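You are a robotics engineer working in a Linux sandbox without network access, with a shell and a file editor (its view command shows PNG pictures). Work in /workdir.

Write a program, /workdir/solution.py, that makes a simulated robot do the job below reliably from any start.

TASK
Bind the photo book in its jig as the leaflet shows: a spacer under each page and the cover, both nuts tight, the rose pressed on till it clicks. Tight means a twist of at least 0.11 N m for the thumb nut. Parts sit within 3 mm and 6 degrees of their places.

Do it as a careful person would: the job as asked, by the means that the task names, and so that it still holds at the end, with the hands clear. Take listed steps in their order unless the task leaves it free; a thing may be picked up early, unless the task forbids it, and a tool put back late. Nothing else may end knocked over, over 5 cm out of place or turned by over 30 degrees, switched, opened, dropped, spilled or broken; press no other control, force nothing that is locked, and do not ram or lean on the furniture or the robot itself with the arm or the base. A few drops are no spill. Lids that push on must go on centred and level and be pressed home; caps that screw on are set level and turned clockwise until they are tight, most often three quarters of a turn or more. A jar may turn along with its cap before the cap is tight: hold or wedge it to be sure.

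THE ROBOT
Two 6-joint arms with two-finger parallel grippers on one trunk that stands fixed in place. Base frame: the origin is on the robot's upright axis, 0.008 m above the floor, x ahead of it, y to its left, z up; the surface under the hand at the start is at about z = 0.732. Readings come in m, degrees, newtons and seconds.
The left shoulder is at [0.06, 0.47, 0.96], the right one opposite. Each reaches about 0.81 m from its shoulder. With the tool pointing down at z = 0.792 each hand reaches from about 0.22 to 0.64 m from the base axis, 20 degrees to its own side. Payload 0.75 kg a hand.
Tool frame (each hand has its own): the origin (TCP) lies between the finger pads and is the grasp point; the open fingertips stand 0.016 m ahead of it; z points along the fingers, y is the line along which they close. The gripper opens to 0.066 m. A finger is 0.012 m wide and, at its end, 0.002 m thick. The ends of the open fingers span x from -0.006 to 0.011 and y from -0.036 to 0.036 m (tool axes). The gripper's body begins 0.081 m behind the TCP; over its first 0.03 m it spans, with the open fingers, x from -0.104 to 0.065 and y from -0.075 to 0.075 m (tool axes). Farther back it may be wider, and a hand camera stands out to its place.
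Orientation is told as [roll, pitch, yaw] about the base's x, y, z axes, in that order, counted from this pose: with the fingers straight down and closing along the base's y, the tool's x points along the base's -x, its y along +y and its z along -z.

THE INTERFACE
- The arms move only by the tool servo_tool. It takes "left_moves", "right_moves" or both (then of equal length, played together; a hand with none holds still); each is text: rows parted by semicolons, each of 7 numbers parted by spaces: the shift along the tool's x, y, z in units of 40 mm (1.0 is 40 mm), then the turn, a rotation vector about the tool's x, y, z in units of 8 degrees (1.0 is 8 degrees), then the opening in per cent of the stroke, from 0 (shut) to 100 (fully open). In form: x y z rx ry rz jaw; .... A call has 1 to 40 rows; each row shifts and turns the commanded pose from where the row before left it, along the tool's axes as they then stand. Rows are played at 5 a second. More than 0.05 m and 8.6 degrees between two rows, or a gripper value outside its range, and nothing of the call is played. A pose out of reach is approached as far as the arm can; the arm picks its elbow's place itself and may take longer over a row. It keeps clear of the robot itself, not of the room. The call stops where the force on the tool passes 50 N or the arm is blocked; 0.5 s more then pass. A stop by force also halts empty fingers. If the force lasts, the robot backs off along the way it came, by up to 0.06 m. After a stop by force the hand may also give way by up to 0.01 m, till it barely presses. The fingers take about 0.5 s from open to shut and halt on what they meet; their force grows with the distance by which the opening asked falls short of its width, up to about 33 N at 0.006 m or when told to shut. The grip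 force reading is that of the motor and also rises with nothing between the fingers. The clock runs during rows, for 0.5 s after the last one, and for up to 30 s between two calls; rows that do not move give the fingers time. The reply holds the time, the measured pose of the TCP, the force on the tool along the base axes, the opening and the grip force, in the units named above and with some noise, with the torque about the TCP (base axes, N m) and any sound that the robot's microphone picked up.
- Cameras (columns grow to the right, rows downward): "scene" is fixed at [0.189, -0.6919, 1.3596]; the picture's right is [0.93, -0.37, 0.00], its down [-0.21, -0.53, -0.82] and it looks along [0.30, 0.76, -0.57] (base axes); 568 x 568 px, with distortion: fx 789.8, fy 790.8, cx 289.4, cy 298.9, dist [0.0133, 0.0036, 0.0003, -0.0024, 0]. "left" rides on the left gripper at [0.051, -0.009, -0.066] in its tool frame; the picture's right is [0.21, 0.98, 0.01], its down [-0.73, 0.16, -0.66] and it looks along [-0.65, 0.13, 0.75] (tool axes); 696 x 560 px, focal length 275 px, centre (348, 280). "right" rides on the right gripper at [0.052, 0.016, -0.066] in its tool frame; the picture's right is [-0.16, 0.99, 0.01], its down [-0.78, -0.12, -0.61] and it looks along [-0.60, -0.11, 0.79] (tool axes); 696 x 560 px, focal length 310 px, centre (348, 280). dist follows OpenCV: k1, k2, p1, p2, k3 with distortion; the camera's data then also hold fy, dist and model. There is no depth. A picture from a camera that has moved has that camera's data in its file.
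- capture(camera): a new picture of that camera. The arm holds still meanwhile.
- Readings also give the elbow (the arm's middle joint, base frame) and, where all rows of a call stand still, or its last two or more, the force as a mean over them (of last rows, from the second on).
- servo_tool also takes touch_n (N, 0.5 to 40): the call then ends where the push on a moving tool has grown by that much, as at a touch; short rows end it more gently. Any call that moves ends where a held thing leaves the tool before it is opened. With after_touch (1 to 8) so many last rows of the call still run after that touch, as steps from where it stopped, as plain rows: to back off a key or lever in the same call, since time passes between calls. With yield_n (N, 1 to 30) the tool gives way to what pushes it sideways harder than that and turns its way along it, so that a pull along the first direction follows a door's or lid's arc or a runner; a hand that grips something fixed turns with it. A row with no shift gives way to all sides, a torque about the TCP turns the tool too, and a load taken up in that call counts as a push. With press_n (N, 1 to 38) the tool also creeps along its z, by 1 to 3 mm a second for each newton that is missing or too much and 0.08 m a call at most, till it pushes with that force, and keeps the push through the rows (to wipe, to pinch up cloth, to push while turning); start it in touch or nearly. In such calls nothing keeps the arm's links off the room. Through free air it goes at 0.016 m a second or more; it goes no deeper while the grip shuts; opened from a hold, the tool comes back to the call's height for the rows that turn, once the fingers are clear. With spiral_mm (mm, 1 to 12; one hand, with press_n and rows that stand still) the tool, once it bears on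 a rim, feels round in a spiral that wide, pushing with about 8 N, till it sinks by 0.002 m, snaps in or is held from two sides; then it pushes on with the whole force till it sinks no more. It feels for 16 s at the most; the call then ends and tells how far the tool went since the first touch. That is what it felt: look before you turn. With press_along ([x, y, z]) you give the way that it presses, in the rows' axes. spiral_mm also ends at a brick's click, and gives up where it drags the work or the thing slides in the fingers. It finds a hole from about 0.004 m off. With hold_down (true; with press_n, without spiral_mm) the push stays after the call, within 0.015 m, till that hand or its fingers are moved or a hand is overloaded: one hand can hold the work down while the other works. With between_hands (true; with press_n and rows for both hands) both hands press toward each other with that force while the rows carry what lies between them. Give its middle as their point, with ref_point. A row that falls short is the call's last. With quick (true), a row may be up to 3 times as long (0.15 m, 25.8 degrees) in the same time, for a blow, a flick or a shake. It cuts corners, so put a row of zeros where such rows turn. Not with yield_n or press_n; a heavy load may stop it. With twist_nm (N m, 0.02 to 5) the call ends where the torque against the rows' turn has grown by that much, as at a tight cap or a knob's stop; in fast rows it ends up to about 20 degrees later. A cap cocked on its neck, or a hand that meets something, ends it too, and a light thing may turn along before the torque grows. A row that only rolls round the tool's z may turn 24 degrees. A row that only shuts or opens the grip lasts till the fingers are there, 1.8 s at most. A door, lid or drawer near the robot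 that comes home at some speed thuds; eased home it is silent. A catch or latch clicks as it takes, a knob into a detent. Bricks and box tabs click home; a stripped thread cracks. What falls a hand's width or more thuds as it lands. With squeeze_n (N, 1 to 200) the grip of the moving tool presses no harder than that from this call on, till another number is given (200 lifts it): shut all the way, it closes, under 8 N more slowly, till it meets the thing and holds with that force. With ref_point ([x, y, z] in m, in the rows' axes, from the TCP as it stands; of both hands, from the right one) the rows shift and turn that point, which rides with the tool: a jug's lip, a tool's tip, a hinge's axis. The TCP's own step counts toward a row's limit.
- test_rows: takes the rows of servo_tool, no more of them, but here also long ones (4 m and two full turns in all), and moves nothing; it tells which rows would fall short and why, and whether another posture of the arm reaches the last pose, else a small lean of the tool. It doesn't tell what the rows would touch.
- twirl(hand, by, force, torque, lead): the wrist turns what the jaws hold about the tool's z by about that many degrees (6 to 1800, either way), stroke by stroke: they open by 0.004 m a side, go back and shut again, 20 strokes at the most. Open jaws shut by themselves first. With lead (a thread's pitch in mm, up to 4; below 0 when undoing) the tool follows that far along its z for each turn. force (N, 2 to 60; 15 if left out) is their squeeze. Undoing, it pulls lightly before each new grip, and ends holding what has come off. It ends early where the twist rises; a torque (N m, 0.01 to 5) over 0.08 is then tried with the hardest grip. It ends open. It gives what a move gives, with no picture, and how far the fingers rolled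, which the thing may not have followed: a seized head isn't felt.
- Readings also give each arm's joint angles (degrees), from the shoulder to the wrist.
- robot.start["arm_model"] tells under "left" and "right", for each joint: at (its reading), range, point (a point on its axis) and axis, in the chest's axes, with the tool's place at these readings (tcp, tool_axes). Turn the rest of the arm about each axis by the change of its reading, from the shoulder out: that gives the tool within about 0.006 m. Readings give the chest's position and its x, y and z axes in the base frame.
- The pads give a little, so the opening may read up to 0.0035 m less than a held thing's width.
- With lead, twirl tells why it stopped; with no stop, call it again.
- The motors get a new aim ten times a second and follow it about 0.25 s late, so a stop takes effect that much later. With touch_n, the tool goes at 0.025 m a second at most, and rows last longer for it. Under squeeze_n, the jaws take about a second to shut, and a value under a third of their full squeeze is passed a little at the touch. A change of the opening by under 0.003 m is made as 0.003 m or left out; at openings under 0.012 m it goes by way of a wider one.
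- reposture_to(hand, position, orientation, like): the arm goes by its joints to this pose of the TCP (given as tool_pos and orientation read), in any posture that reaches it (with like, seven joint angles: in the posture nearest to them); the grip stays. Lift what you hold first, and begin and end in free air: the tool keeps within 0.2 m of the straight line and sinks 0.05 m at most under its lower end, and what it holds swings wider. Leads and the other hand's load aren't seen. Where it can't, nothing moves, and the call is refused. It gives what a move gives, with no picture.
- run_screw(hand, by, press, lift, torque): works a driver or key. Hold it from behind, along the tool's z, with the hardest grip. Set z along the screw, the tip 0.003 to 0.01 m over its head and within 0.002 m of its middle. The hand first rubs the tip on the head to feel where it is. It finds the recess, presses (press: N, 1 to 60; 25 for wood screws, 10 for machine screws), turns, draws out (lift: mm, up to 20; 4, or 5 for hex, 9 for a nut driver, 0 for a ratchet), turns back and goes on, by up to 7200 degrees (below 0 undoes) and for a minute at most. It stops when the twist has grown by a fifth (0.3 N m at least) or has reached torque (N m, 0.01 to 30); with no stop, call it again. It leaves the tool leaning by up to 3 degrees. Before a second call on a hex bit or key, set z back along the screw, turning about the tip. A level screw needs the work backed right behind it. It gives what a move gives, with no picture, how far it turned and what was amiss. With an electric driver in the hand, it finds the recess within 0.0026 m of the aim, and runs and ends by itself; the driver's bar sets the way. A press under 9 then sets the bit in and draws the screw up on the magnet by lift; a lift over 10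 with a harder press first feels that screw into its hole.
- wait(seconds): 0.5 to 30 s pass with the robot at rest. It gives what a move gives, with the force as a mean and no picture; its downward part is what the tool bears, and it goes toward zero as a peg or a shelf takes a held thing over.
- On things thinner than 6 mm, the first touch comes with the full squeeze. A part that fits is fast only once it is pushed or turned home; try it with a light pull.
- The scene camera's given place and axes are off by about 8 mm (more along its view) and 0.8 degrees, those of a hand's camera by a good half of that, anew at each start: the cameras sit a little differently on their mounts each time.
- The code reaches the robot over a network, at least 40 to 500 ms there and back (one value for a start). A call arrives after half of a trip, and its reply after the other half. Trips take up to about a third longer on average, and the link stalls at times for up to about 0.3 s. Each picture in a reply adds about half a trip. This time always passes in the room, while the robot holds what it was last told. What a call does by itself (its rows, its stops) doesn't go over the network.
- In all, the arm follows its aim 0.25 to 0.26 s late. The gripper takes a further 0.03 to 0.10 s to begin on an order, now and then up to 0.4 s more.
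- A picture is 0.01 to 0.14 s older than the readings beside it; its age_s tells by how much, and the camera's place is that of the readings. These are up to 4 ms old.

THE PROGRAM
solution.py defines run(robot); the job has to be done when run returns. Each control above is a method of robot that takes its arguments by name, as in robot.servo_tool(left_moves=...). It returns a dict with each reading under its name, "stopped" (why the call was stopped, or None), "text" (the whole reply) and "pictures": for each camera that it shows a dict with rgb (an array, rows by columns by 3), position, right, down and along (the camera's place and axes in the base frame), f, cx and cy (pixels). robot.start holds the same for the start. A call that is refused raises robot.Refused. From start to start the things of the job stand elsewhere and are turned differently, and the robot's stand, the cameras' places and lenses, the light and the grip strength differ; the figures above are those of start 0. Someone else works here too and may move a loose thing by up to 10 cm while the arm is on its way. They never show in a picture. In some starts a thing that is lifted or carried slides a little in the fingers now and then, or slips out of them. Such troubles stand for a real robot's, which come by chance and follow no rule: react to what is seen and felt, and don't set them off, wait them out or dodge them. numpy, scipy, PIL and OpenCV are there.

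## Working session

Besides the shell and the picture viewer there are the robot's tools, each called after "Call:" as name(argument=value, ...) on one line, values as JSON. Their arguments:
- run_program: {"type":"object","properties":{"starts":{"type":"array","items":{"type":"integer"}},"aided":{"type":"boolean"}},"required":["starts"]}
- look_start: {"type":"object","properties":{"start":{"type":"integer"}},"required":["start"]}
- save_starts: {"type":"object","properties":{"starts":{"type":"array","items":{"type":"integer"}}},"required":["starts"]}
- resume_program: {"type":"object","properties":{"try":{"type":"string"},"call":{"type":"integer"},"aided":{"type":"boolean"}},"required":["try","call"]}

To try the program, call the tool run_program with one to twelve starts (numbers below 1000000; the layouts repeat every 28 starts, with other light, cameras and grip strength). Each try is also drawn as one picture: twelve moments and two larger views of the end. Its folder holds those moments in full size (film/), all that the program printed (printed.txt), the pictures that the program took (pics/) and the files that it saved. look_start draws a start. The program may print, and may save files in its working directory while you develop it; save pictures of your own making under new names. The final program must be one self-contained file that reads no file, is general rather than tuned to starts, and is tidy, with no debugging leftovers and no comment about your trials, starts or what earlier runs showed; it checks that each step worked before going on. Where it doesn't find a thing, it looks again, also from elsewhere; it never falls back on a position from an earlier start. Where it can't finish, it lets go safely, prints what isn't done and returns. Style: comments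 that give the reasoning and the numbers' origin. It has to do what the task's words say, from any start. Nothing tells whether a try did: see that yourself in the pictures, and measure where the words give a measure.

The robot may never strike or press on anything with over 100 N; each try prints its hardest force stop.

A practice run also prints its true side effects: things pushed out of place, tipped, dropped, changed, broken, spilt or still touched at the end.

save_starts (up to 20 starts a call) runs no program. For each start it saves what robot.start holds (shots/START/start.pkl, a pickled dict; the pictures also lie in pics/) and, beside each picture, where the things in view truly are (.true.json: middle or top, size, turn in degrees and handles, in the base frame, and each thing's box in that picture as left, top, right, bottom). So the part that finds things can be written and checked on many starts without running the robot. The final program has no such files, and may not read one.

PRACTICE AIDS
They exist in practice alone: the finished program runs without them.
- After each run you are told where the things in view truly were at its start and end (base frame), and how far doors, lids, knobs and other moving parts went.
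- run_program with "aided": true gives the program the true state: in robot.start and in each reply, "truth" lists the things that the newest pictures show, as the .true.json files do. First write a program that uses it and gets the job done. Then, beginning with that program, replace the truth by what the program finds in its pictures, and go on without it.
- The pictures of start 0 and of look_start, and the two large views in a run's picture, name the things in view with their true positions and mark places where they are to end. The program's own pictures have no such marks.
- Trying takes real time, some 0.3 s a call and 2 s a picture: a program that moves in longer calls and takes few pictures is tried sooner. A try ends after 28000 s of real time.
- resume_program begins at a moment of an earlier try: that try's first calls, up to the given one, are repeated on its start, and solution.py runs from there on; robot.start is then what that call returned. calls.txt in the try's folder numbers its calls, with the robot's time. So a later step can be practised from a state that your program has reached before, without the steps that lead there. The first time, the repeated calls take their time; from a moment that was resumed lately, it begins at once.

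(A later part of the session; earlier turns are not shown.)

Call:
run_program(starts=[1,2,3,5,8,13], aided=true)

```text
start 1: the program ran to its end; ended at 95 s after 43 calls; force stops 0; side effects: none; picture: runs/012_start1/film.png
truly, at the start (base frame, m): spacer strip middle [0.304, 0.11, 0.747], turned 4.0 degrees; book page middle [0.415, -0.174, 0.759], turned -82.0 degrees; spacer strip middle [0.318, 0.07, 0.757], turned 5.0 degrees; book page middle [0.501, -0.154, 0.759], turned 98.0 degrees; spacer strip middle [0.32, 0.008, 0.757], turned 13.0 degrees; book page middle [0.312, 0.203, 0.758], turned -95.0 degrees; spacer strip middle [0.324, -0.013, 0.757], turned 13.0 degrees; book page middle [0.488, 0.176, 0.758], turned -105.0 degrees; spacer strip middle [0.324, -0.044, 0.757], turned 2.0 degrees; book cover middle [0.399, 0.191, 0.759], turned -113.0 degrees; thumb nut middle [0.564, 0.179, 0.751], turned -67.0 degrees; thumb nut middle [0.57, -0.108, 0.751], turned -112.0 degrees; rose button middle [0.571, -0.028, 0.753], turned 43.0 degrees; board rest middle [0.324, -0.002, 0.75], turned 4.0 degrees; board rest middle [0.459, -0.163, 0.75], turned -79.0 degrees; pink mailer left inner wall middle [0.389, -0.288, 0.747], turned to -0.0 degrees (shut 90.0, open 0.0)
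truly, at the end (base frame, m): spacer strip middle [0.304, 0.11, 0.747], turned 4.0 degrees; book page middle [0.415, -0.174, 0.759], turned -82.0 degrees; spacer strip middle [0.318, 0.07, 0.757], turned 5.0 degrees; book page middle [0.501, -0.154, 0.759], turned 98.0 degrees; spacer strip middle [0.32, 0.008, 0.757], turned 13.0 degrees; book page middle [0.312, 0.203, 0.758], turned -95.0 degrees; spacer strip middle [0.324, -0.013, 0.757], turned 13.0 degrees; book page middle [0.488, 0.176, 0.758], turned -105.0 degrees; spacer strip middle [0.324, -0.044, 0.757], turned 2.0 degrees; book cover middle [0.399, 0.191, 0.759], turned -113.0 degrees; thumb nut middle [0.564, 0.179, 0.751], turned -67.0 degrees; thumb nut middle [0.57, -0.108, 0.751], turned -112.0 degrees; rose button middle [0.571, -0.028, 0.753], turned 43.0 degrees; shop counter middle [0.302, 0.451, 0.761], turned -59.0 degrees; pink mailer front wall middle [0.304, -0.461, 0.747], turned to 0.0 degrees (shut 90.0, open 0.0); dress form middle [0.295, 0.36, 0.763], turned -70.0 degrees
truly, parts that move: pink mailer left inner wall turns from 90 (shut) to 0 (open) degrees: -0 at the start, -0 to -0 on the way, -0 at the end; pink mailer left wall top turns from 90 (shut) to 0 (open) degrees: -0 at the start, -0 to -0 on the way, -0 at the end; pink mailer front wall turns from 90 (shut) to 0 (open) degrees: 0 at the start, 0 to 0 on the way, 0 at the end

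start 2: the program ran to its end; ended at 101 s after 43 calls; force stops 0; side effects: none; picture: runs/012_start2/film.png
truly, at the start (base frame, m): spacer strip middle [0.345, 0.152, 0.761], turned 8.0 degrees; book page middle [0.372, 0.276, 0.763], turned -98.0 degrees; spacer strip middle [0.349, 0.126, 0.761], turned 17.0 degrees; book page middle [0.498, -0.132, 0.763], turned -76.0 degrees; spacer strip middle [0.365, 0.074, 0.761], turned -3.0 degrees; book page middle [0.461, 0.256, 0.763], turned -114.0 degrees; spacer strip middle [0.36, 0.03, 0.761], turned -4.0 degrees; book page middle [0.341, -0.194, 0.763], turned 114.0 degrees; spacer strip middle [0.373, -0.039, 0.76], turned 8.0 degrees; book cover middle [0.421, -0.155, 0.763], turned -71.0 degrees; thumb nut middle [0.578, 0.013, 0.755], turned 68.0 degrees; thumb nut middle [0.575, -0.077, 0.755], turned 86.0 degrees; rose button middle [0.597, 0.146, 0.757], turned 83.0 degrees; board rest middle [0.422, -0.166, 0.754], turned 113.0 degrees; board rest middle [0.344, 0.043, 0.754], turned 1.0 degrees; pink mailer left inner wall middle [0.384, -0.285, 0.75], turned to -0.0 degrees (shut 90.0, open 0.0)
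truly, at the end (base frame, m): spacer strip middle [0.345, 0.152, 0.761], turned 8.0 degrees; book page middle [0.372, 0.276, 0.763], turned -98.0 degrees; spacer strip middle [0.349, 0.126, 0.761], turned 17.0 degrees; book page middle [0.498, -0.132, 0.763], turned -76.0 degrees; spacer strip middle [0.365, 0.074, 0.761], turned -3.0 degrees; book page middle [0.461, 0.256, 0.763], turned -114.0 degrees; spacer strip middle [0.36, 0.03, 0.761], turned -4.0 degrees; book page middle [0.341, -0.194, 0.763], turned 114.0 degrees; spacer strip middle [0.373, -0.039, 0.76], turned 8.0 degrees; book cover middle [0.421, -0.155, 0.763], turned -71.0 degrees; thumb nut middle [0.578, 0.013, 0.755], turned 68.0 degrees; thumb nut middle [0.575, -0.077, 0.755], turned 86.0 degrees; rose button middle [0.597, 0.146, 0.757], turned 83.0 degrees; pink mailer front wall middle [0.293, -0.456, 0.75], turned to 0.0 degrees (shut 90.0, open 0.0); shop counter middle [0.372, 0.447, 0.764], turned -92.0 degrees; dress form middle [0.363, 0.38, 0.765], turned -56.0 degrees
truly, parts that move: pink mailer left inner wall turns from 90 (shut) to 0 (open) degrees: -0 at the start, -0 to -0 on the way, -0 at the end; pink mailer left wall top turns from 90 (shut) to 0 (open) degrees: -0 at the start, -0 to -0 on the way, -0 at the end; pink mailer front wall turns from 90 (shut) to 0 (open) degrees: 0 at the start, 0 to 0 on the way, 0 at the end

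start 3: the program ran to its end; ended at 106 s after 43 calls; force stops 0; side effects: none; picture: runs/012_start3/film.png
truly, at the start (base frame, m): spacer strip middle [0.303, 0.149, 0.744], turned -5.0 degrees; book page middle [0.499, 0.214, 0.747], turned -105.0 degrees; spacer strip middle [0.301, 0.107, 0.744], turned -13.0 degrees; book page middle [0.312, -0.163, 0.746], turned 88.0 degrees; spacer strip middle [0.292, 0.022, 0.744], turned -18.0 degrees; book page middle [0.399, -0.171, 0.746], turned -87.0 degrees; spacer strip middle [0.279, -0.013, 0.743], turned -9.0 degrees; book page middle [0.583, 0.2, 0.747], turned -105.0 degrees; spacer strip middle [0.271, -0.062, 0.74], turned -9.0 degrees; book cover middle [0.402, 0.234, 0.747], turned 75.0 degrees; thumb nut middle [0.494, -0.202, 0.739], turned -74.0 degrees; thumb nut middle [0.502, -0.097, 0.739], turned 133.0 degrees; rose button middle [0.424, 0.119, 0.741], turned 120.0 degrees; board rest middle [0.36, -0.167, 0.737], turned -97.0 degrees; board rest middle [0.317, 0.054, 0.738], turned 0.0 degrees; book back board middle [0.456, 0.013, 0.756], turned -92.0 degrees
truly, at the end (base frame, m): spacer strip middle [0.303, 0.149, 0.744], turned -5.0 degrees; book page middle [0.499, 0.214, 0.747], turned -105.0 degrees; spacer strip middle [0.301, 0.107, 0.744], turned -13.0 degrees; book page middle [0.312, -0.163, 0.746], turned 88.0 degrees; spacer strip middle [0.292, 0.022, 0.744], turned -18.0 degrees; book page middle [0.399, -0.171, 0.746], turned -87.0 degrees; spacer strip middle [0.279, -0.013, 0.743], turned -9.0 degrees; book page middle [0.583, 0.2, 0.747], turned -105.0 degrees; spacer strip middle [0.271, -0.062, 0.74], turned -9.0 degrees; book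 cover middle [0.402, 0.234, 0.747], turned 75.0 degrees; thumb nut middle [0.494, -0.202, 0.739], turned -74.0 degrees; thumb nut middle [0.502, -0.097, 0.739], turned 133.0 degrees; rose button middle [0.424, 0.119, 0.741], turned 120.0 degrees; shop counter middle [0.333, 0.386, 0.748], turned -77.0 degrees; pink mailer middle [0.323, -0.471, 0.734], turned -93.0 degrees; pink mailer front wall middle [0.244, -0.467, 0.734], turned to 0.0 degrees (shut 90.0, open 0.0)
truly, parts that move: pink mailer left inner wall turns from 90 (shut) to 0 (open) degrees: -0 at the start, -0 to -0 on the way, -0 at the end; pink mailer left wall top turns from 90 (shut) to 0 (open) degrees: -0 at the start, -0 to -0 on the way, -0 at the end; pink mailer front wall turns from 90 (shut) to 0 (open) degrees: 0 at the start, 0 to 0 on the way, 0 at the end

start 5: the program ran to its end; ended at 96 s after 43 calls; force stops 0; side effects: none; picture: runs/012_start5/film.png
truly, at the start (base frame, m): spacer strip middle [0.32, 0.131, 0.752], turned 23.0 degrees; book page middle [0.464, -0.161, 0.754], turned 114.0 degrees; spacer strip middle [0.336, 0.065, 0.752], turned 7.0 degrees; book page middle [0.317, 0.249, 0.753], turned 96.0 degrees; spacer strip middle [0.338, 0.001, 0.752], turned -3.0 degrees; book page middle [0.379, -0.165, 0.754], turned 110.0 degrees; spacer strip middle [0.345, -0.031, 0.752], turned 18.0 degrees; book page middle [0.479, 0.212, 0.753], turned 91.0 degrees; spacer strip middle [0.36, -0.055, 0.752], turned 28.0 degrees; book cover middle [0.396, 0.255, 0.753], turned -89.0 degrees; thumb nut middle [0.273, -0.251, 0.745], turned -26.0 degrees; thumb nut middle [0.578, -0.067, 0.745], turned 120.0 degrees; rose button middle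 [0.525, 0.154, 0.747], turned 92.0 degrees; rose pot middle [0.399, 0.372, 0.756], turned -36.0 degrees; dress form middle [0.305, 0.358, 0.756], turned -45.0 degrees; shop counter middle [0.274, 0.399, 0.754], turned -120.0 degrees
truly, at the end (base frame, m): spacer strip middle [0.32, 0.131, 0.752], turned 23.0 degrees; book page middle [0.464, -0.161, 0.754], turned 114.0 degrees; spacer strip middle [0.336, 0.065, 0.752], turned 7.0 degrees; book page middle [0.317, 0.249, 0.753], turned 96.0 degrees; spacer strip middle [0.338, 0.001, 0.752], turned -3.0 degrees; book page middle [0.379, -0.165, 0.754], turned 110.0 degrees; spacer strip middle [0.345, -0.031, 0.752], turned 18.0 degrees; book page middle [0.479, 0.212, 0.753], turned 91.0 degrees; spacer strip middle [0.36, -0.055, 0.752], turned 28.0 degrees; book cover middle [0.396, 0.255, 0.753], turned -89.0 degrees; thumb nut middle [0.273, -0.251, 0.745], turned -26.0 degrees; thumb nut middle [0.578, -0.067, 0.745], turned 120.0 degrees; rose button middle [0.525, 0.154, 0.747], turned 92.0 degrees; shop counter middle [0.274, 0.399, 0.754], turned -120.0 degrees; pink mailer left front ear middle [0.319, -0.443, 0.741], turned to -0.0 degrees (shut 90.0, open 0.0); dress form middle [0.305, 0.358, 0.756], turned -45.0 degrees
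truly, parts that move: pink mailer left inner wall turns from 90 (shut) to 0 (open) degrees: -0 at the start, -0 to -0 on the way, -0 at the end; pink mailer left front ear turns from 90 (shut) to 0 (open) degrees: -0 at the start, -0 to -0 on the way, -0 at the end

start 8: the program ran to its end; ended at 110 s after 43 calls; force stops 0; side effects: none; picture: runs/012_start8/film.png
truly, at the start (base frame, m): spacer strip middle [0.366, 0.087, 0.749], turned 14.0 degrees; book page middle [0.542, 0.183, 0.751], turned -104.0 degrees; spacer strip middle [0.391, 0.042, 0.749], turned 12.0 degrees; book page middle [0.46, -0.232, 0.752], turned 108.0 degrees; spacer strip middle [0.386, 0.02, 0.749], turned 10.0 degrees; book page middle [0.536, -0.206, 0.752], turned 109.0 degrees; spacer strip middle [0.404, -0.04, 0.749], turned 19.0 degrees; book page middle [0.372, 0.19, 0.751], turned -83.0 degrees; spacer strip middle [0.411, -0.093, 0.749], turned 14.0 degrees; book cover middle [0.463, 0.193, 0.751], turned -105.0 degrees; thumb nut middle [0.593, -0.067, 0.744], turned 102.0 degrees; thumb nut middle [0.561, 0.101, 0.744], turned 85.0 degrees; rose button middle [0.312, -0.071, 0.745], turned -142.0 degrees; board rest middle [0.501, -0.217, 0.743], turned -75.0 degrees; board rest middle [0.391, -0.016, 0.743], turned 0.0 degrees; pink mailer left inner wall middle [0.432, -0.339, 0.739], turned to -0.0 degrees (shut 90.0, open 0.0)
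truly, at the end (base frame, m): spacer strip middle [0.366, 0.087, 0.749], turned 14.0 degrees; book page middle [0.542, 0.183, 0.751], turned -104.0 degrees; spacer strip middle [0.391, 0.042, 0.749], turned 12.0 degrees; book page middle [0.46, -0.232, 0.752], turned 108.0 degrees; spacer strip middle [0.386, 0.02, 0.749], turned 10.0 degrees; book page middle [0.536, -0.206, 0.752], turned 109.0 degrees; spacer strip middle [0.404, -0.04, 0.749], turned 19.0 degrees; book page middle [0.372, 0.19, 0.751], turned -83.0 degrees; spacer strip middle [0.411, -0.093, 0.749], turned 14.0 degrees; book cover middle [0.463, 0.193, 0.751], turned -105.0 degrees; thumb nut middle [0.593, -0.067, 0.744], turned 102.0 degrees; thumb nut middle [0.561, 0.101, 0.744], turned 85.0 degrees; rose button middle [0.312, -0.071, 0.745], turned -142.0 degrees; pink mailer left front ear middle [0.35, -0.414, 0.739], turned to -0.0 degrees (shut 90.0, open 0.0); pink mailer front wall middle [0.344, -0.511, 0.739], turned to 0.0 degrees (shut 90.0, open 0.0); shop counter middle [0.405, 0.379, 0.755], turned -77.0 degrees
truly, parts that move: pink mailer left inner wall turns from 90 (shut) to 0 (open) degrees: -0 at the start, -0 to -0 on the way, -0 at the end; pink mailer left wall top turns from 90 (shut) to 0 (open) degrees: -0 at the start, -0 to -0 on the way, -0 at the end; pink mailer left front ear turns from 90 (shut) to 0 (open) degrees: -0 at the start, -0 to -0 on the way, -0 at the end; pink mailer front wall turns from 90 (shut) to 0 (open) degrees: 0 at the start, 0 to 0 on the way, 0 at the end

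start 13: the program ran to its end; ended at 103 s after 43 calls; force stops 0; side effects: none; picture: runs/012_start13/film.png
truly, at the start (base frame, m): spacer strip middle [0.264, 0.041, 0.752], turned -10.0 degrees; book page middle [0.222, 0.186, 0.752], turned -99.0 degrees; spacer strip middle [0.265, -0.011, 0.752], turned 9.0 degrees; book page middle [0.3, 0.174, 0.752], turned 84.0 degrees; spacer strip middle [0.262, -0.057, 0.752], turned -16.0 degrees; book page middle [0.296, -0.274, 0.753], turned 115.0 degrees; spacer strip middle [0.252, -0.093, 0.75], turned 0.0 degrees; book page middle [0.384, -0.248, 0.753], turned 95.0 degrees; spacer strip middle [0.253, -0.144, 0.747], turned -1.0 degrees; book cover middle [0.389, 0.157, 0.753], turned 67.0 degrees; thumb nut middle [0.513, 0.003, 0.745], turned -11.0 degrees; thumb nut middle [0.524, -0.131, 0.745], turned 80.0 degrees; rose button middle [0.348, -0.111, 0.747], turned -11.0 degrees; board rest middle [0.303, 0.173, 0.744], turned -103.0 degrees; dress form middle [0.291, 0.308, 0.755], turned -72.0 degrees; rose pot middle [0.34, 0.318, 0.754], turned -83.0 degrees
truly, at the end (base frame, m): spacer strip middle [0.264, 0.041, 0.752], turned -10.0 degrees; book page middle [0.222, 0.186, 0.752], turned -99.0 degrees; spacer strip middle [0.265, -0.011, 0.752], turned 9.0 degrees; book page middle [0.3, 0.174, 0.752], turned 84.0 degrees; spacer strip middle [0.262, -0.057, 0.752], turned -16.0 degrees; book page middle [0.296, -0.274, 0.753], turned 115.0 degrees; spacer strip middle [0.252, -0.093, 0.75], turned 0.0 degrees; book page middle [0.384, -0.248, 0.753], turned 95.0 degrees; spacer strip middle [0.253, -0.144, 0.747], turned -1.0 degrees; book cover middle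 [0.389, 0.157, 0.753], turned 67.0 degrees; thumb nut middle [0.513, 0.003, 0.745], turned -11.0 degrees; thumb nut middle [0.524, -0.131, 0.745], turned 80.0 degrees; rose button middle [0.348, -0.111, 0.747], turned -11.0 degrees; chimney middle [0.334, 0.391, 0.754], turned -59.0 degrees; shop counter middle [0.257, 0.377, 0.756], turned -64.0 degrees; shop base middle [0.318, 0.519, 0.746], turned -94.0 degrees
truly, parts that move: pink mailer left inner wall turns from 90 (shut) to 0 (open) degrees: -0 at the start, -0 to -0 on the way, -0 at the end; pink mailer left outer wall turns from 90 (shut) to 0 (open) degrees: -0 at the start, -0 to -0 on the way, -0 at the end; pink mailer left wall top turns from 90 (shut) to 0 (open) degrees: -0 at the start, -0 to -0 on the way, -0 at the end
```

```bash
cd /workdir; ls runs; df -h . | tail -1
```

```text
003_start0
004_start0
005_start0
006_start0
007_start0
008_start0
009_start0
010_start0
011_start0
011_start1
012_start1
012_start13
012_start2
012_start3
012_start5
012_start8
/dev/vda        252G  2.1G   80G   3% /
```

```bash
cd /workdir && ls -la . src runs | head -100 && cat build.sh && cat src/a_kin.py src/b_view.py
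```

```text
.:
total 91564
drwxr-xr-x  9 agent agent     4096 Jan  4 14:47 .
drwxr-xr-x 22 root  root      4096 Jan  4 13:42 ..
drwxr-xr-x  2 agent agent     4096 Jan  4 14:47 __pycache__
-rwxr-xr-x  1 agent agent      116 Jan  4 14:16 build.sh
-rw-r--r--  1 agent agent 93603766 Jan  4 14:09 cal5.pkl
-rw-r--r--  1 agent agent     1758 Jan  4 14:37 dev.py
-rw-r--r--  1 agent agent     1276 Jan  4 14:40 e3.py
-rw-r--r--  1 agent agent      640 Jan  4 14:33 e4.py
-rw-r--r--  1 agent agent      267 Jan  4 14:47 e5.py
-rw-r--r--  1 agent agent     1396 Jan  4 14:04 exp2.py
-rw-r--r--  1 agent agent     1444 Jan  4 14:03 exp2r.py
-rw-r--r--  1 agent agent      356 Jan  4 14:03 fake.py
-rw-r--r--  1 agent agent     1397 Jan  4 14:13 fing.py
-rw-r--r--  1 agent agent     2330 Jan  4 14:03 fitk.py
-rw-r--r--  1 agent agent      185 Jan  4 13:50 jigpx.py
-rw-r--r--  1 agent agent     2714 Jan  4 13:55 kin.py
-rw-r--r--  1 agent agent      656 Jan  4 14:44 lag.py
-rw-r--r--  1 agent agent        0 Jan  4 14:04 log.pkl
-rw-r--r--  1 agent agent     3375 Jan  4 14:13 meas.py
-rw-r--r--  1 agent agent      632 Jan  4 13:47 mont.py
drwxr-xr-x  2 agent agent     4096 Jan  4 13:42 pics
-rw-r--r--  1 agent agent     1285 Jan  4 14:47 replay.py
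drwxr-xr-x 18 agent agent     4096 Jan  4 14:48 runs
-rw-r--r--  1 agent agent     5679 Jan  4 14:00 sfm.py
drwxr-xr-x 20 agent agent     4096 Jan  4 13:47 shots
-rw-r--r--  1 agent agent     3407 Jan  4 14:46 simarm.py
-rw-r--r--  1 agent agent    31161 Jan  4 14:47 solution.py
drwxr-xr-x  2 agent agent     4096 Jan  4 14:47 src
drwxr-xr-x  3 agent agent     4096 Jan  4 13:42 start0
-rw-r--r--  1 agent agent     1182 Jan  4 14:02 stiff.py
-rw-r--r--  1 agent agent      334 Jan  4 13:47 tr.py
drwxr-xr-x  2 agent agent     4096 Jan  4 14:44 v

runs:
total 72
drwxr-xr-x 18 agent agent 4096 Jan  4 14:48 .
drwxr-xr-x  9 agent agent 4096 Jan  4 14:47 ..
drwxr-xr-x  4 agent agent 4096 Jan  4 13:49 003_start0
drwxr-xr-x  4 agent agent 4096 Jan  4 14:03 004_start0
drwxr-xr-x  4 agent agent 4096 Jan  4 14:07 005_start0
drwxr-xr-x  4 agent agent 4096 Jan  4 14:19 006_start0
drwxr-xr-x  4 agent agent 4096 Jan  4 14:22 007_start0
drwxr-xr-x  4 agent agent 4096 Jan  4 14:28 008_start0
drwxr-xr-x  4 agent agent 4096 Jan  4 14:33 009_start0
drwxr-xr-x  4 agent agent 4096 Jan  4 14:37 010_start0
drwxr-xr-x  4 agent agent 4096 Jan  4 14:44 011_start0
drwxr-xr-x  4 agent agent 4096 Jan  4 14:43 011_start1
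drwxr-xr-x  4 agent agent 4096 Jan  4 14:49 012_start1
drwxr-xr-x  4 agent agent 4096 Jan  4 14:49 012_start13
drwxr-xr-x  4 agent agent 4096 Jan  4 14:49 012_start2
drwxr-xr-x  4 agent agent 4096 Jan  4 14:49 012_start3
drwxr-xr-x  4 agent agent 4096 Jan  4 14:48 012_start5
drwxr-xr-x  4 agent agent 4096 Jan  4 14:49 012_start8

src:
total 52
drwxr-xr-x 2 agent agent 4096 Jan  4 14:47 .
drwxr-xr-x 9 agent agent 4096 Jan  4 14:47 ..
-rw-r--r-- 1 agent agent 5840 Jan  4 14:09 a_kin.py
-rw-r--r-- 1 agent agent 8451 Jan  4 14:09 b_view.py
-rw-r--r-- 1 agent agent 6308 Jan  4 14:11 c_fit.py
-rw-r--r-- 1 agent agent 8927 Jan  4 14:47 d_arm.py
-rw-r--r-- 1 agent agent 1368 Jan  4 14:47 e_survey.py
#!/bin/bash
# build.sh [extra files]
cd /workdir; cat src/*.py "$@" > solution.py; python -m py_compile solution.py
"""Binds the photo book: five spacers, four pages, the cover, two nuts and the rose.

The holes are only about a millimetre wider than the posts, while the arms' readings are
off by millimetres and degrees. So the program first looks round with both hand cameras and
works out, from the pictures alone, the joints' zero errors and the cameras' true mounts.
From then on every part is measured by fitting its edges to close pictures: on its rest, in
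the fingers, and again on the book.

Lengths are in metres and angles in radians unless a name or a comment says otherwise.
A pose is a 4 x 4 matrix.
"""
import cv2
import numpy as np
from scipy import ndimage, sparse
from scipy.spatial.transform import Rotation

MM = 0.001
DEG = np.pi / 180
UP = np.array([0.0, 0.0, 1.0])


class Trouble(Exception):
    """A step did not work; the caller looks again and tries anew."""


# ------------------------------------------------------------------------------- poses

def rot(vector):
    return cv2.Rodrigues(np.asarray(vector, float))[0]


def rx(a):
    return rot([a, 0, 0])


def ry(a):
    return rot([0, a, 0])


def rz(a):
    return rot([0, 0, a])


def turn_of(R):
    return Rotation.from_matrix(R).as_rotvec()


def pose(p=(0, 0, 0), R=np.eye(3)):
    T = np.eye(4)
    T[:3, :3], T[:3, 3] = R, p
    return T


def inv(T):
    return pose(-T[:3, 3] @ T[:3, :3], T[:3, :3].T)


def put(T, points):
    """Points of T's own frame, told in the frame that T is told in."""
    return np.asarray(points) @ T[:3, :3].T + T[:3, 3]


def nudged(T, step):
    """T shifted by step[:3] and turned about its own origin by step[3:6]."""
    return pose(T[:3, 3] + step[:3], rot(step[3:6]) @ T[:3, :3])


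def gap(A, B):
    """The step that takes pose A to pose B."""
    return np.r_[B[:3, 3] - A[:3, 3], turn_of(B[:3, :3] @ A[:3, :3].T)]


def raised(T, height):
    return pose(T[:3, 3] + UP * height, T[:3, :3])


def heading(T):
    return np.arctan2(T[1, 0], T[0, 0])


def lean(T):
    return np.arccos(np.clip(T[2, 2], -1, 1))


def levelled(T):
    return pose(T[:3, 3], rz(heading(T)))


def wrap(angle):
    return (angle + np.pi) % (2 * np.pi) - np.pi


def norm(v):
    return np.linalg.norm(v, axis=-1)


# -------------------------------------------------------------------------- kinematics

class Chain:
    """One arm: waist, shoulder, elbow and a wrist whose three axes meet in a point."""

    KINK = np.arctan2(0.06, 0.30)       # the upper arm's bend, as arm_model's points show it
    FLANGE = ry(90 * DEG)

    def __init__(self, start, side):
        model = start["arm_model"][side]
        chest = pose(start["chest position"], np.array(start["chest axes"]).T)
        points = put(chest, model["point"])
        self.first = chest @ pose(model["tcp"], rot(turn_of(np.array(model["tool_axes"]).T)))
        self.shoulder = points[1]
        self.upper = norm(points[3] - points[1])
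        self.fore = norm(points[5] - points[3])
        self.hand = norm(self.first[:3, 3] - points[5])
        self.given_mount = inv(self.first) @ given_pose(start["pictures"][side])
        # Six joint zero errors, the camera mount's error, and the sag of shoulder,
        # elbow and wrist under the arm's own weight.
        self.errors = np.zeros(15)

    def links(self, q):
        """A point on each joint's axis, the axes, and the tool's pose."""
        waist = rz(q[0])
        elbow = self.shoulder + (waist @ ry(q[1] + self.KINK))[:, 2] * self.upper
        fore = waist @ ry(q[1] + q[2] - 90 * DEG) @ rx(q[3])
        wrist = elbow + fore[:, 0] * self.fore
        R = fore @ ry(q[4]) @ rx(q[5]) @ self.FLANGE
        points = np.array([self.shoulder, self.shoulder, elbow, wrist, wrist, wrist])
        axes = np.array([UP, waist[:, 1], waist[:, 1], fore[:, 0], fore[:, 1], R[:, 2]])
        return points, axes, pose(wrist + R[:, 2] * self.hand, R)

    def forward(self, q):
        return self.links(q)[2]

    def jacobian(self, q):
        points, axes, T = self.links(q)
        return np.c_[np.cross(axes, T[:3, 3] - points), axes].T

    def backward(self, T):
        """Joint angles for a tool pose (elbow up, wrist bent down), or None."""
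        w = T[:3, 3] - T[:3, 2] * self.hand - self.shoulder
        c = (w @ w - self.upper ** 2 - self.fore ** 2) / (2 * self.upper * self.fore)
        if abs(c) > 1:
            return None
        bend = np.arccos(c)
        q0 = np.arctan2(w[1], w[0])
        q1 = (np.arctan2(np.hypot(w[0], w[1]), w[2]) - self.KINK
              - np.arctan2(self.fore * np.sin(bend), self.upper + self.fore * c))
        q2 = bend + self.KINK
        M = (rz(q0) @ ry(q1 + q2 - 90 * DEG)).T @ T[:3, :3] @ self.FLANGE.T
        return np.array([q0, q1, q2, np.arctan2(M[1, 0], -M[2, 0]),
                         np.arccos(np.clip(M[0, 0], -1, 1)), np.arctan2(M[0, 1], M[0, 2])])

    def misreading(self, q, errors):
        """True joint angles less those read: zero errors, and sag by the hand's lever."""
        points, axes, T = self.links(q)
        arm = T[:3, 3] - T[:3, 2] * self.hand / 2 - points
        lever = arm[:, 0] * axes[:, 1] - arm[:, 1] * axes[:, 0]
        return errors[:6] + lever * errors[[12, 12, 13, 14, 14, 14]]

    def tool(self, q, errors=None):
        """Where the tool truly is when the joints read q."""
        return self.forward(q + self.misreading(q, self.errors if errors is None else errors))

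    def mount(self, errors=None):
        return nudged(self.given_mount, (self.errors if errors is None else errors)[6:12])

    def camera(self, q, errors=None):
        return self.tool(q, errors) @ self.mount(errors)

    def reading(self, T):
        """What the joints read when the tool truly is at T, or None."""
        q = self.backward(T)
        return None if q is None else q - self.misreading(q - self.errors[:6], self.errors)


# ---------------------------------------------------------------------------- pictures

def given_pose(picture):
    axes = np.c_[picture["right"], picture["down"], picture["along"]]
    return pose(picture["position"], rot(turn_of(axes)))


# One finger in the tool's frame, its pad at y = 0 (mm, traced from pictures of the hand).
FINGER = np.array([[-6.5, 0, 16], [6.5, 0, 16], [-6.5, 2.5, 16], [6.5, 2.5, 16],
                   [-27, 0, -45], [27, 0, -45], [-27, 18, -45], [27, 18, -45]]) * MM


class View:
    """A hand camera's picture, with the joint angles that it was taken at."""

    def __init__(self, chain, picture, opening):
        self.chain, self.opening = chain, opening
        self.f = picture["f"]
        self.centre = np.array([picture["cx"], picture["cy"]]) - 0.5
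        self.rgb = np.ascontiguousarray(picture["rgb"], np.uint8)
        if "dist" in picture:
            K = np.array([[self.f, 0, self.centre[0]], [0, self.f, self.centre[1]], [0, 0, 1]])
            lens = K.copy()
            lens[1, 1] = picture["fy"]
            self.rgb = cv2.undistort(self.rgb, lens, np.array(picture["dist"], float), None, K)
        self.q = chain.backward(given_pose(picture) @ inv(chain.given_mount))
        self.place()

    def place(self, slip=np.zeros(6)):
        """Works out the camera's pose, and the pixels that the fingers leave free."""
        mount = self.chain.mount()
        self.T = nudged(self.chain.camera(self.q), slip)
        self.tool = self.T @ inv(mount)
        hidden = np.zeros(self.rgb.shape[:2], np.uint8)
        for side in (1, -1):
            points = put(inv(mount), (FINGER + [0, self.opening / 2, 0]) * [1, side, 1])
            pixels = points[:, :2] / np.maximum(points[:, 2:], 2 * MM) * self.f + self.centre
            cv2.fillConvexPoly(hidden, cv2.convexHull(pixels.round().astype(np.int32)), 1)
        self.free = (cv2.dilate(hidden, np.ones((7, 7))) == 0).astype(np.uint8)

    def pixels(self, points):
        p = put(inv(self.T), points)
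        depth = p[..., 2:]
        return np.where(depth > 5 * MM, p[..., :2] / np.maximum(depth, MM) * self.f + self.centre, -99)

    def sees(self, pixels):
        return sample(self.free, pixels, cv2.INTER_NEAREST) > 0


def sample(image, pixels, how=cv2.INTER_LINEAR):
    grid = pixels if pixels.ndim == 3 else pixels[None]
    values = cv2.remap(image, grid.astype(np.float32), None, how)
    return values if pixels.ndim == 3 else values[0]


def level_grid(low, high, step, z):
    """Points of a level plane; the first index runs along x, the second along y."""
    x, y = np.meshgrid(np.arange(low[0], high[0], step), np.arange(low[1], high[1], step), indexing="ij")
    return np.stack([x, y, np.full_like(x, z)], -1)


# ------------------------------------------------------------------------- calibration

TABLE_GUESS = 0.732                     # the task's figure; good to a centimetre or two
BENCH = np.array([0.12, -0.48]), np.array([0.74, 0.44])     # what lies between the arms


def shared_points(views):
    """Marks on the table that two pictures share: (picture, pixel) twice, and a rough place.

    The pictures are first laid flat on the table by the readings, so that a mark looks the
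    same from every side and lies within a few centimetres of its partner.
    """
    step = 0.7 * MM
    grid = level_grid(*BENCH, step, TABLE_GUESS + 0.015)
    sift, found = cv2.SIFT_create(900, contrastThreshold=0.02), []
    for view in views:
        pixels = view.pixels(grid)
        sight = view.T[:3, 3] - grid
        usable = view.sees(pixels) & (sight[..., 2] > 0.5 * norm(sight))
        flat = sample(cv2.cvtColor(view.rgb, cv2.COLOR_RGB2GRAY), pixels)
        marks = sift.detect(flat, cv2.erode(usable.astype(np.uint8), np.ones((11, 11))))
        marks = list({m.pt: m for m in marks if m.size < 16}.values())
        for mark in marks:
            mark.angle = 0
        marks, looks = sift.compute(flat, marks)
        found.append((grid[0, 0] + step * np.reshape([(m.pt[1], m.pt[0], 0) for m in marks], (-1, 3)), looks))
    which, pixels, places = [], [], []
    for i, (here, looks) in enumerate(found):
        for j, (there, others) in enumerate(found[:i]):
            if min(len(here), len(there)) < 10:
                continue
            near = (norm(here[:, None] - there) < 0.07).astype(np.uint8)
            pairs = np.reshape([(m[0].queryIdx, m[0].trainIdx)
                                for m in cv2.BFMatcher().knnMatch(looks, others, 2, near)
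                                if len(m) == 2 and m[0].distance < 0.7 * m[1].distance], (-1, 2))
            if len(pairs) < 10:
                continue
            agree = cv2.findHomography(here[pairs[:, 0], :2] / MM, there[pairs[:, 1], :2] / MM, cv2.RANSAC, 5)[1]
            if agree.sum() < 10:
                continue
            for a, b in pairs[agree.ravel() > 0]:
                which.append((i, j))
                pixels.append((views[i].pixels(here[a]), views[j].pixels(there[b])))
                places.append((here[a] + there[b]) / 2)
    return np.array(which), np.array(pixels), np.array(places)


def calibrate(chains, views):
    """Bundle adjustment over both arms' errors. Returns the marks' places."""
    which, pixels, X = shared_points(views)
    if len(X) < 200:
        raise Trouble("the pictures share too few marks to calibrate the arms")
    n, size = len(views), len(chains[0].errors)
    shared = size * len(chains)
    # Spreads: the task's figures for joints and mounts. Each picture may besides be a
    # little off by itself, being up to 0.14 s older than its readings.
    arm_spread = [1 * DEG] + [3 * DEG] * 5 + [8 * MM] * 3 + [0.4 * DEG] * 3 + [1 * DEG, 2 * DEG, 5 * DEG]
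    stiff = 1 / np.array(arm_spread * len(chains) + ([0.15 * MM] * 3 + [0.04 * DEG] * 3) * n) ** 2
    x = np.r_[np.concatenate([c.errors for c in chains]), np.zeros(6 * n)]
    focal = np.array([v.f for v in views])[which][..., None]
    rays = (pixels - np.array([v.centre for v in views])[which]) / focal
    for blur in (30, 20, 10, 6, 4, 2, 2, 1, 1, 0.5, 0.5, 0.3, 0.3, 0.3, 0.3, 0.3):
        cameras, D = [], np.c_[np.zeros((6 * n, shared)), np.eye(6 * n)]
        for i, view in enumerate(views):
            at = size * chains.index(view.chain)
            errors = x[at:at + size]
            T = view.chain.camera(view.q, errors)
            for k, e in enumerate(np.eye(size) * 1e-5):
                D[6 * i:6 * i + 6, at + k] = gap(T, view.chain.camera(view.q, errors + e)) / 1e-5
            cameras.append(nudged(T, x[shared + 6 * i:]))
        C = np.array(cameras)[which]
        d = X[:, None] - C[..., :3, 3]
        Y = np.einsum("nki,nkij->nkj", d, C[..., :3, :3])
        depth = np.maximum(Y[..., 2:], 0.02)
        miss = (Y[..., :2] / depth - rays) * focal
        P = np.concatenate([np.broadcast_to(np.eye(2), (len(X), 2, 2, 2)), -(Y[..., :2] / depth)[..., None]], -1)
        error = norm(miss.reshape(-1, 4))
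        weight = (1 / np.hypot(1, error / blur) / 0.3)[:, None, None]       # marks are good to 0.3 px
        JX = (P * (focal / depth * weight)[..., None]) @ C[..., :3, :3].swapaxes(-1, -2)
        JC = np.zeros((len(X), 4, 12))
        for k in (0, 1):
            JC[:, 2 * k:2 * k + 2, 6 * k:6 * k + 6] = np.concatenate([-JX[:, k], np.cross(JX[:, k], d[:, k, None])], -1)
        JX, r = JX.reshape(-1, 4, 3), (miss * weight).reshape(-1, 4, 1)
        # Each mark's place is eliminated on its own, which leaves a small dense system.
        solve_x = np.linalg.inv(JX.swapaxes(1, 2) @ JX + np.eye(3)) @ JX.swapaxes(1, 2)
        rest = np.eye(4) - JX @ solve_x
        columns = np.repeat((6 * which[..., None] + np.arange(6)).reshape(-1, 1, 12), 4, 1)
        A = sparse.csr_matrix(((rest @ JC).ravel(), columns.ravel(), np.arange(4 * len(X) + 1) * 12),
                              shape=(4 * len(X), 6 * n))
        step = -np.linalg.solve(D.T @ (A.T @ A).toarray() @ D + np.diag(stiff),
                                D.T @ (A.T @ (rest @ r).ravel()) + stiff * x)
        X = X - (solve_x @ (r + JC @ (D @ step)[columns[:, 0], None]))[..., 0]
        x = x + step
    for k, chain in enumerate(chains):
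        chain.errors = x[size * k:size * (k + 1)]
    for i, view in enumerate(views):
        view.place(x[shared + 6 * i:])
    if np.median(error) > 0.6:
        raise Trouble("the pictures do not agree with any calibration of the arms")
    return X[error < 0.5]
```

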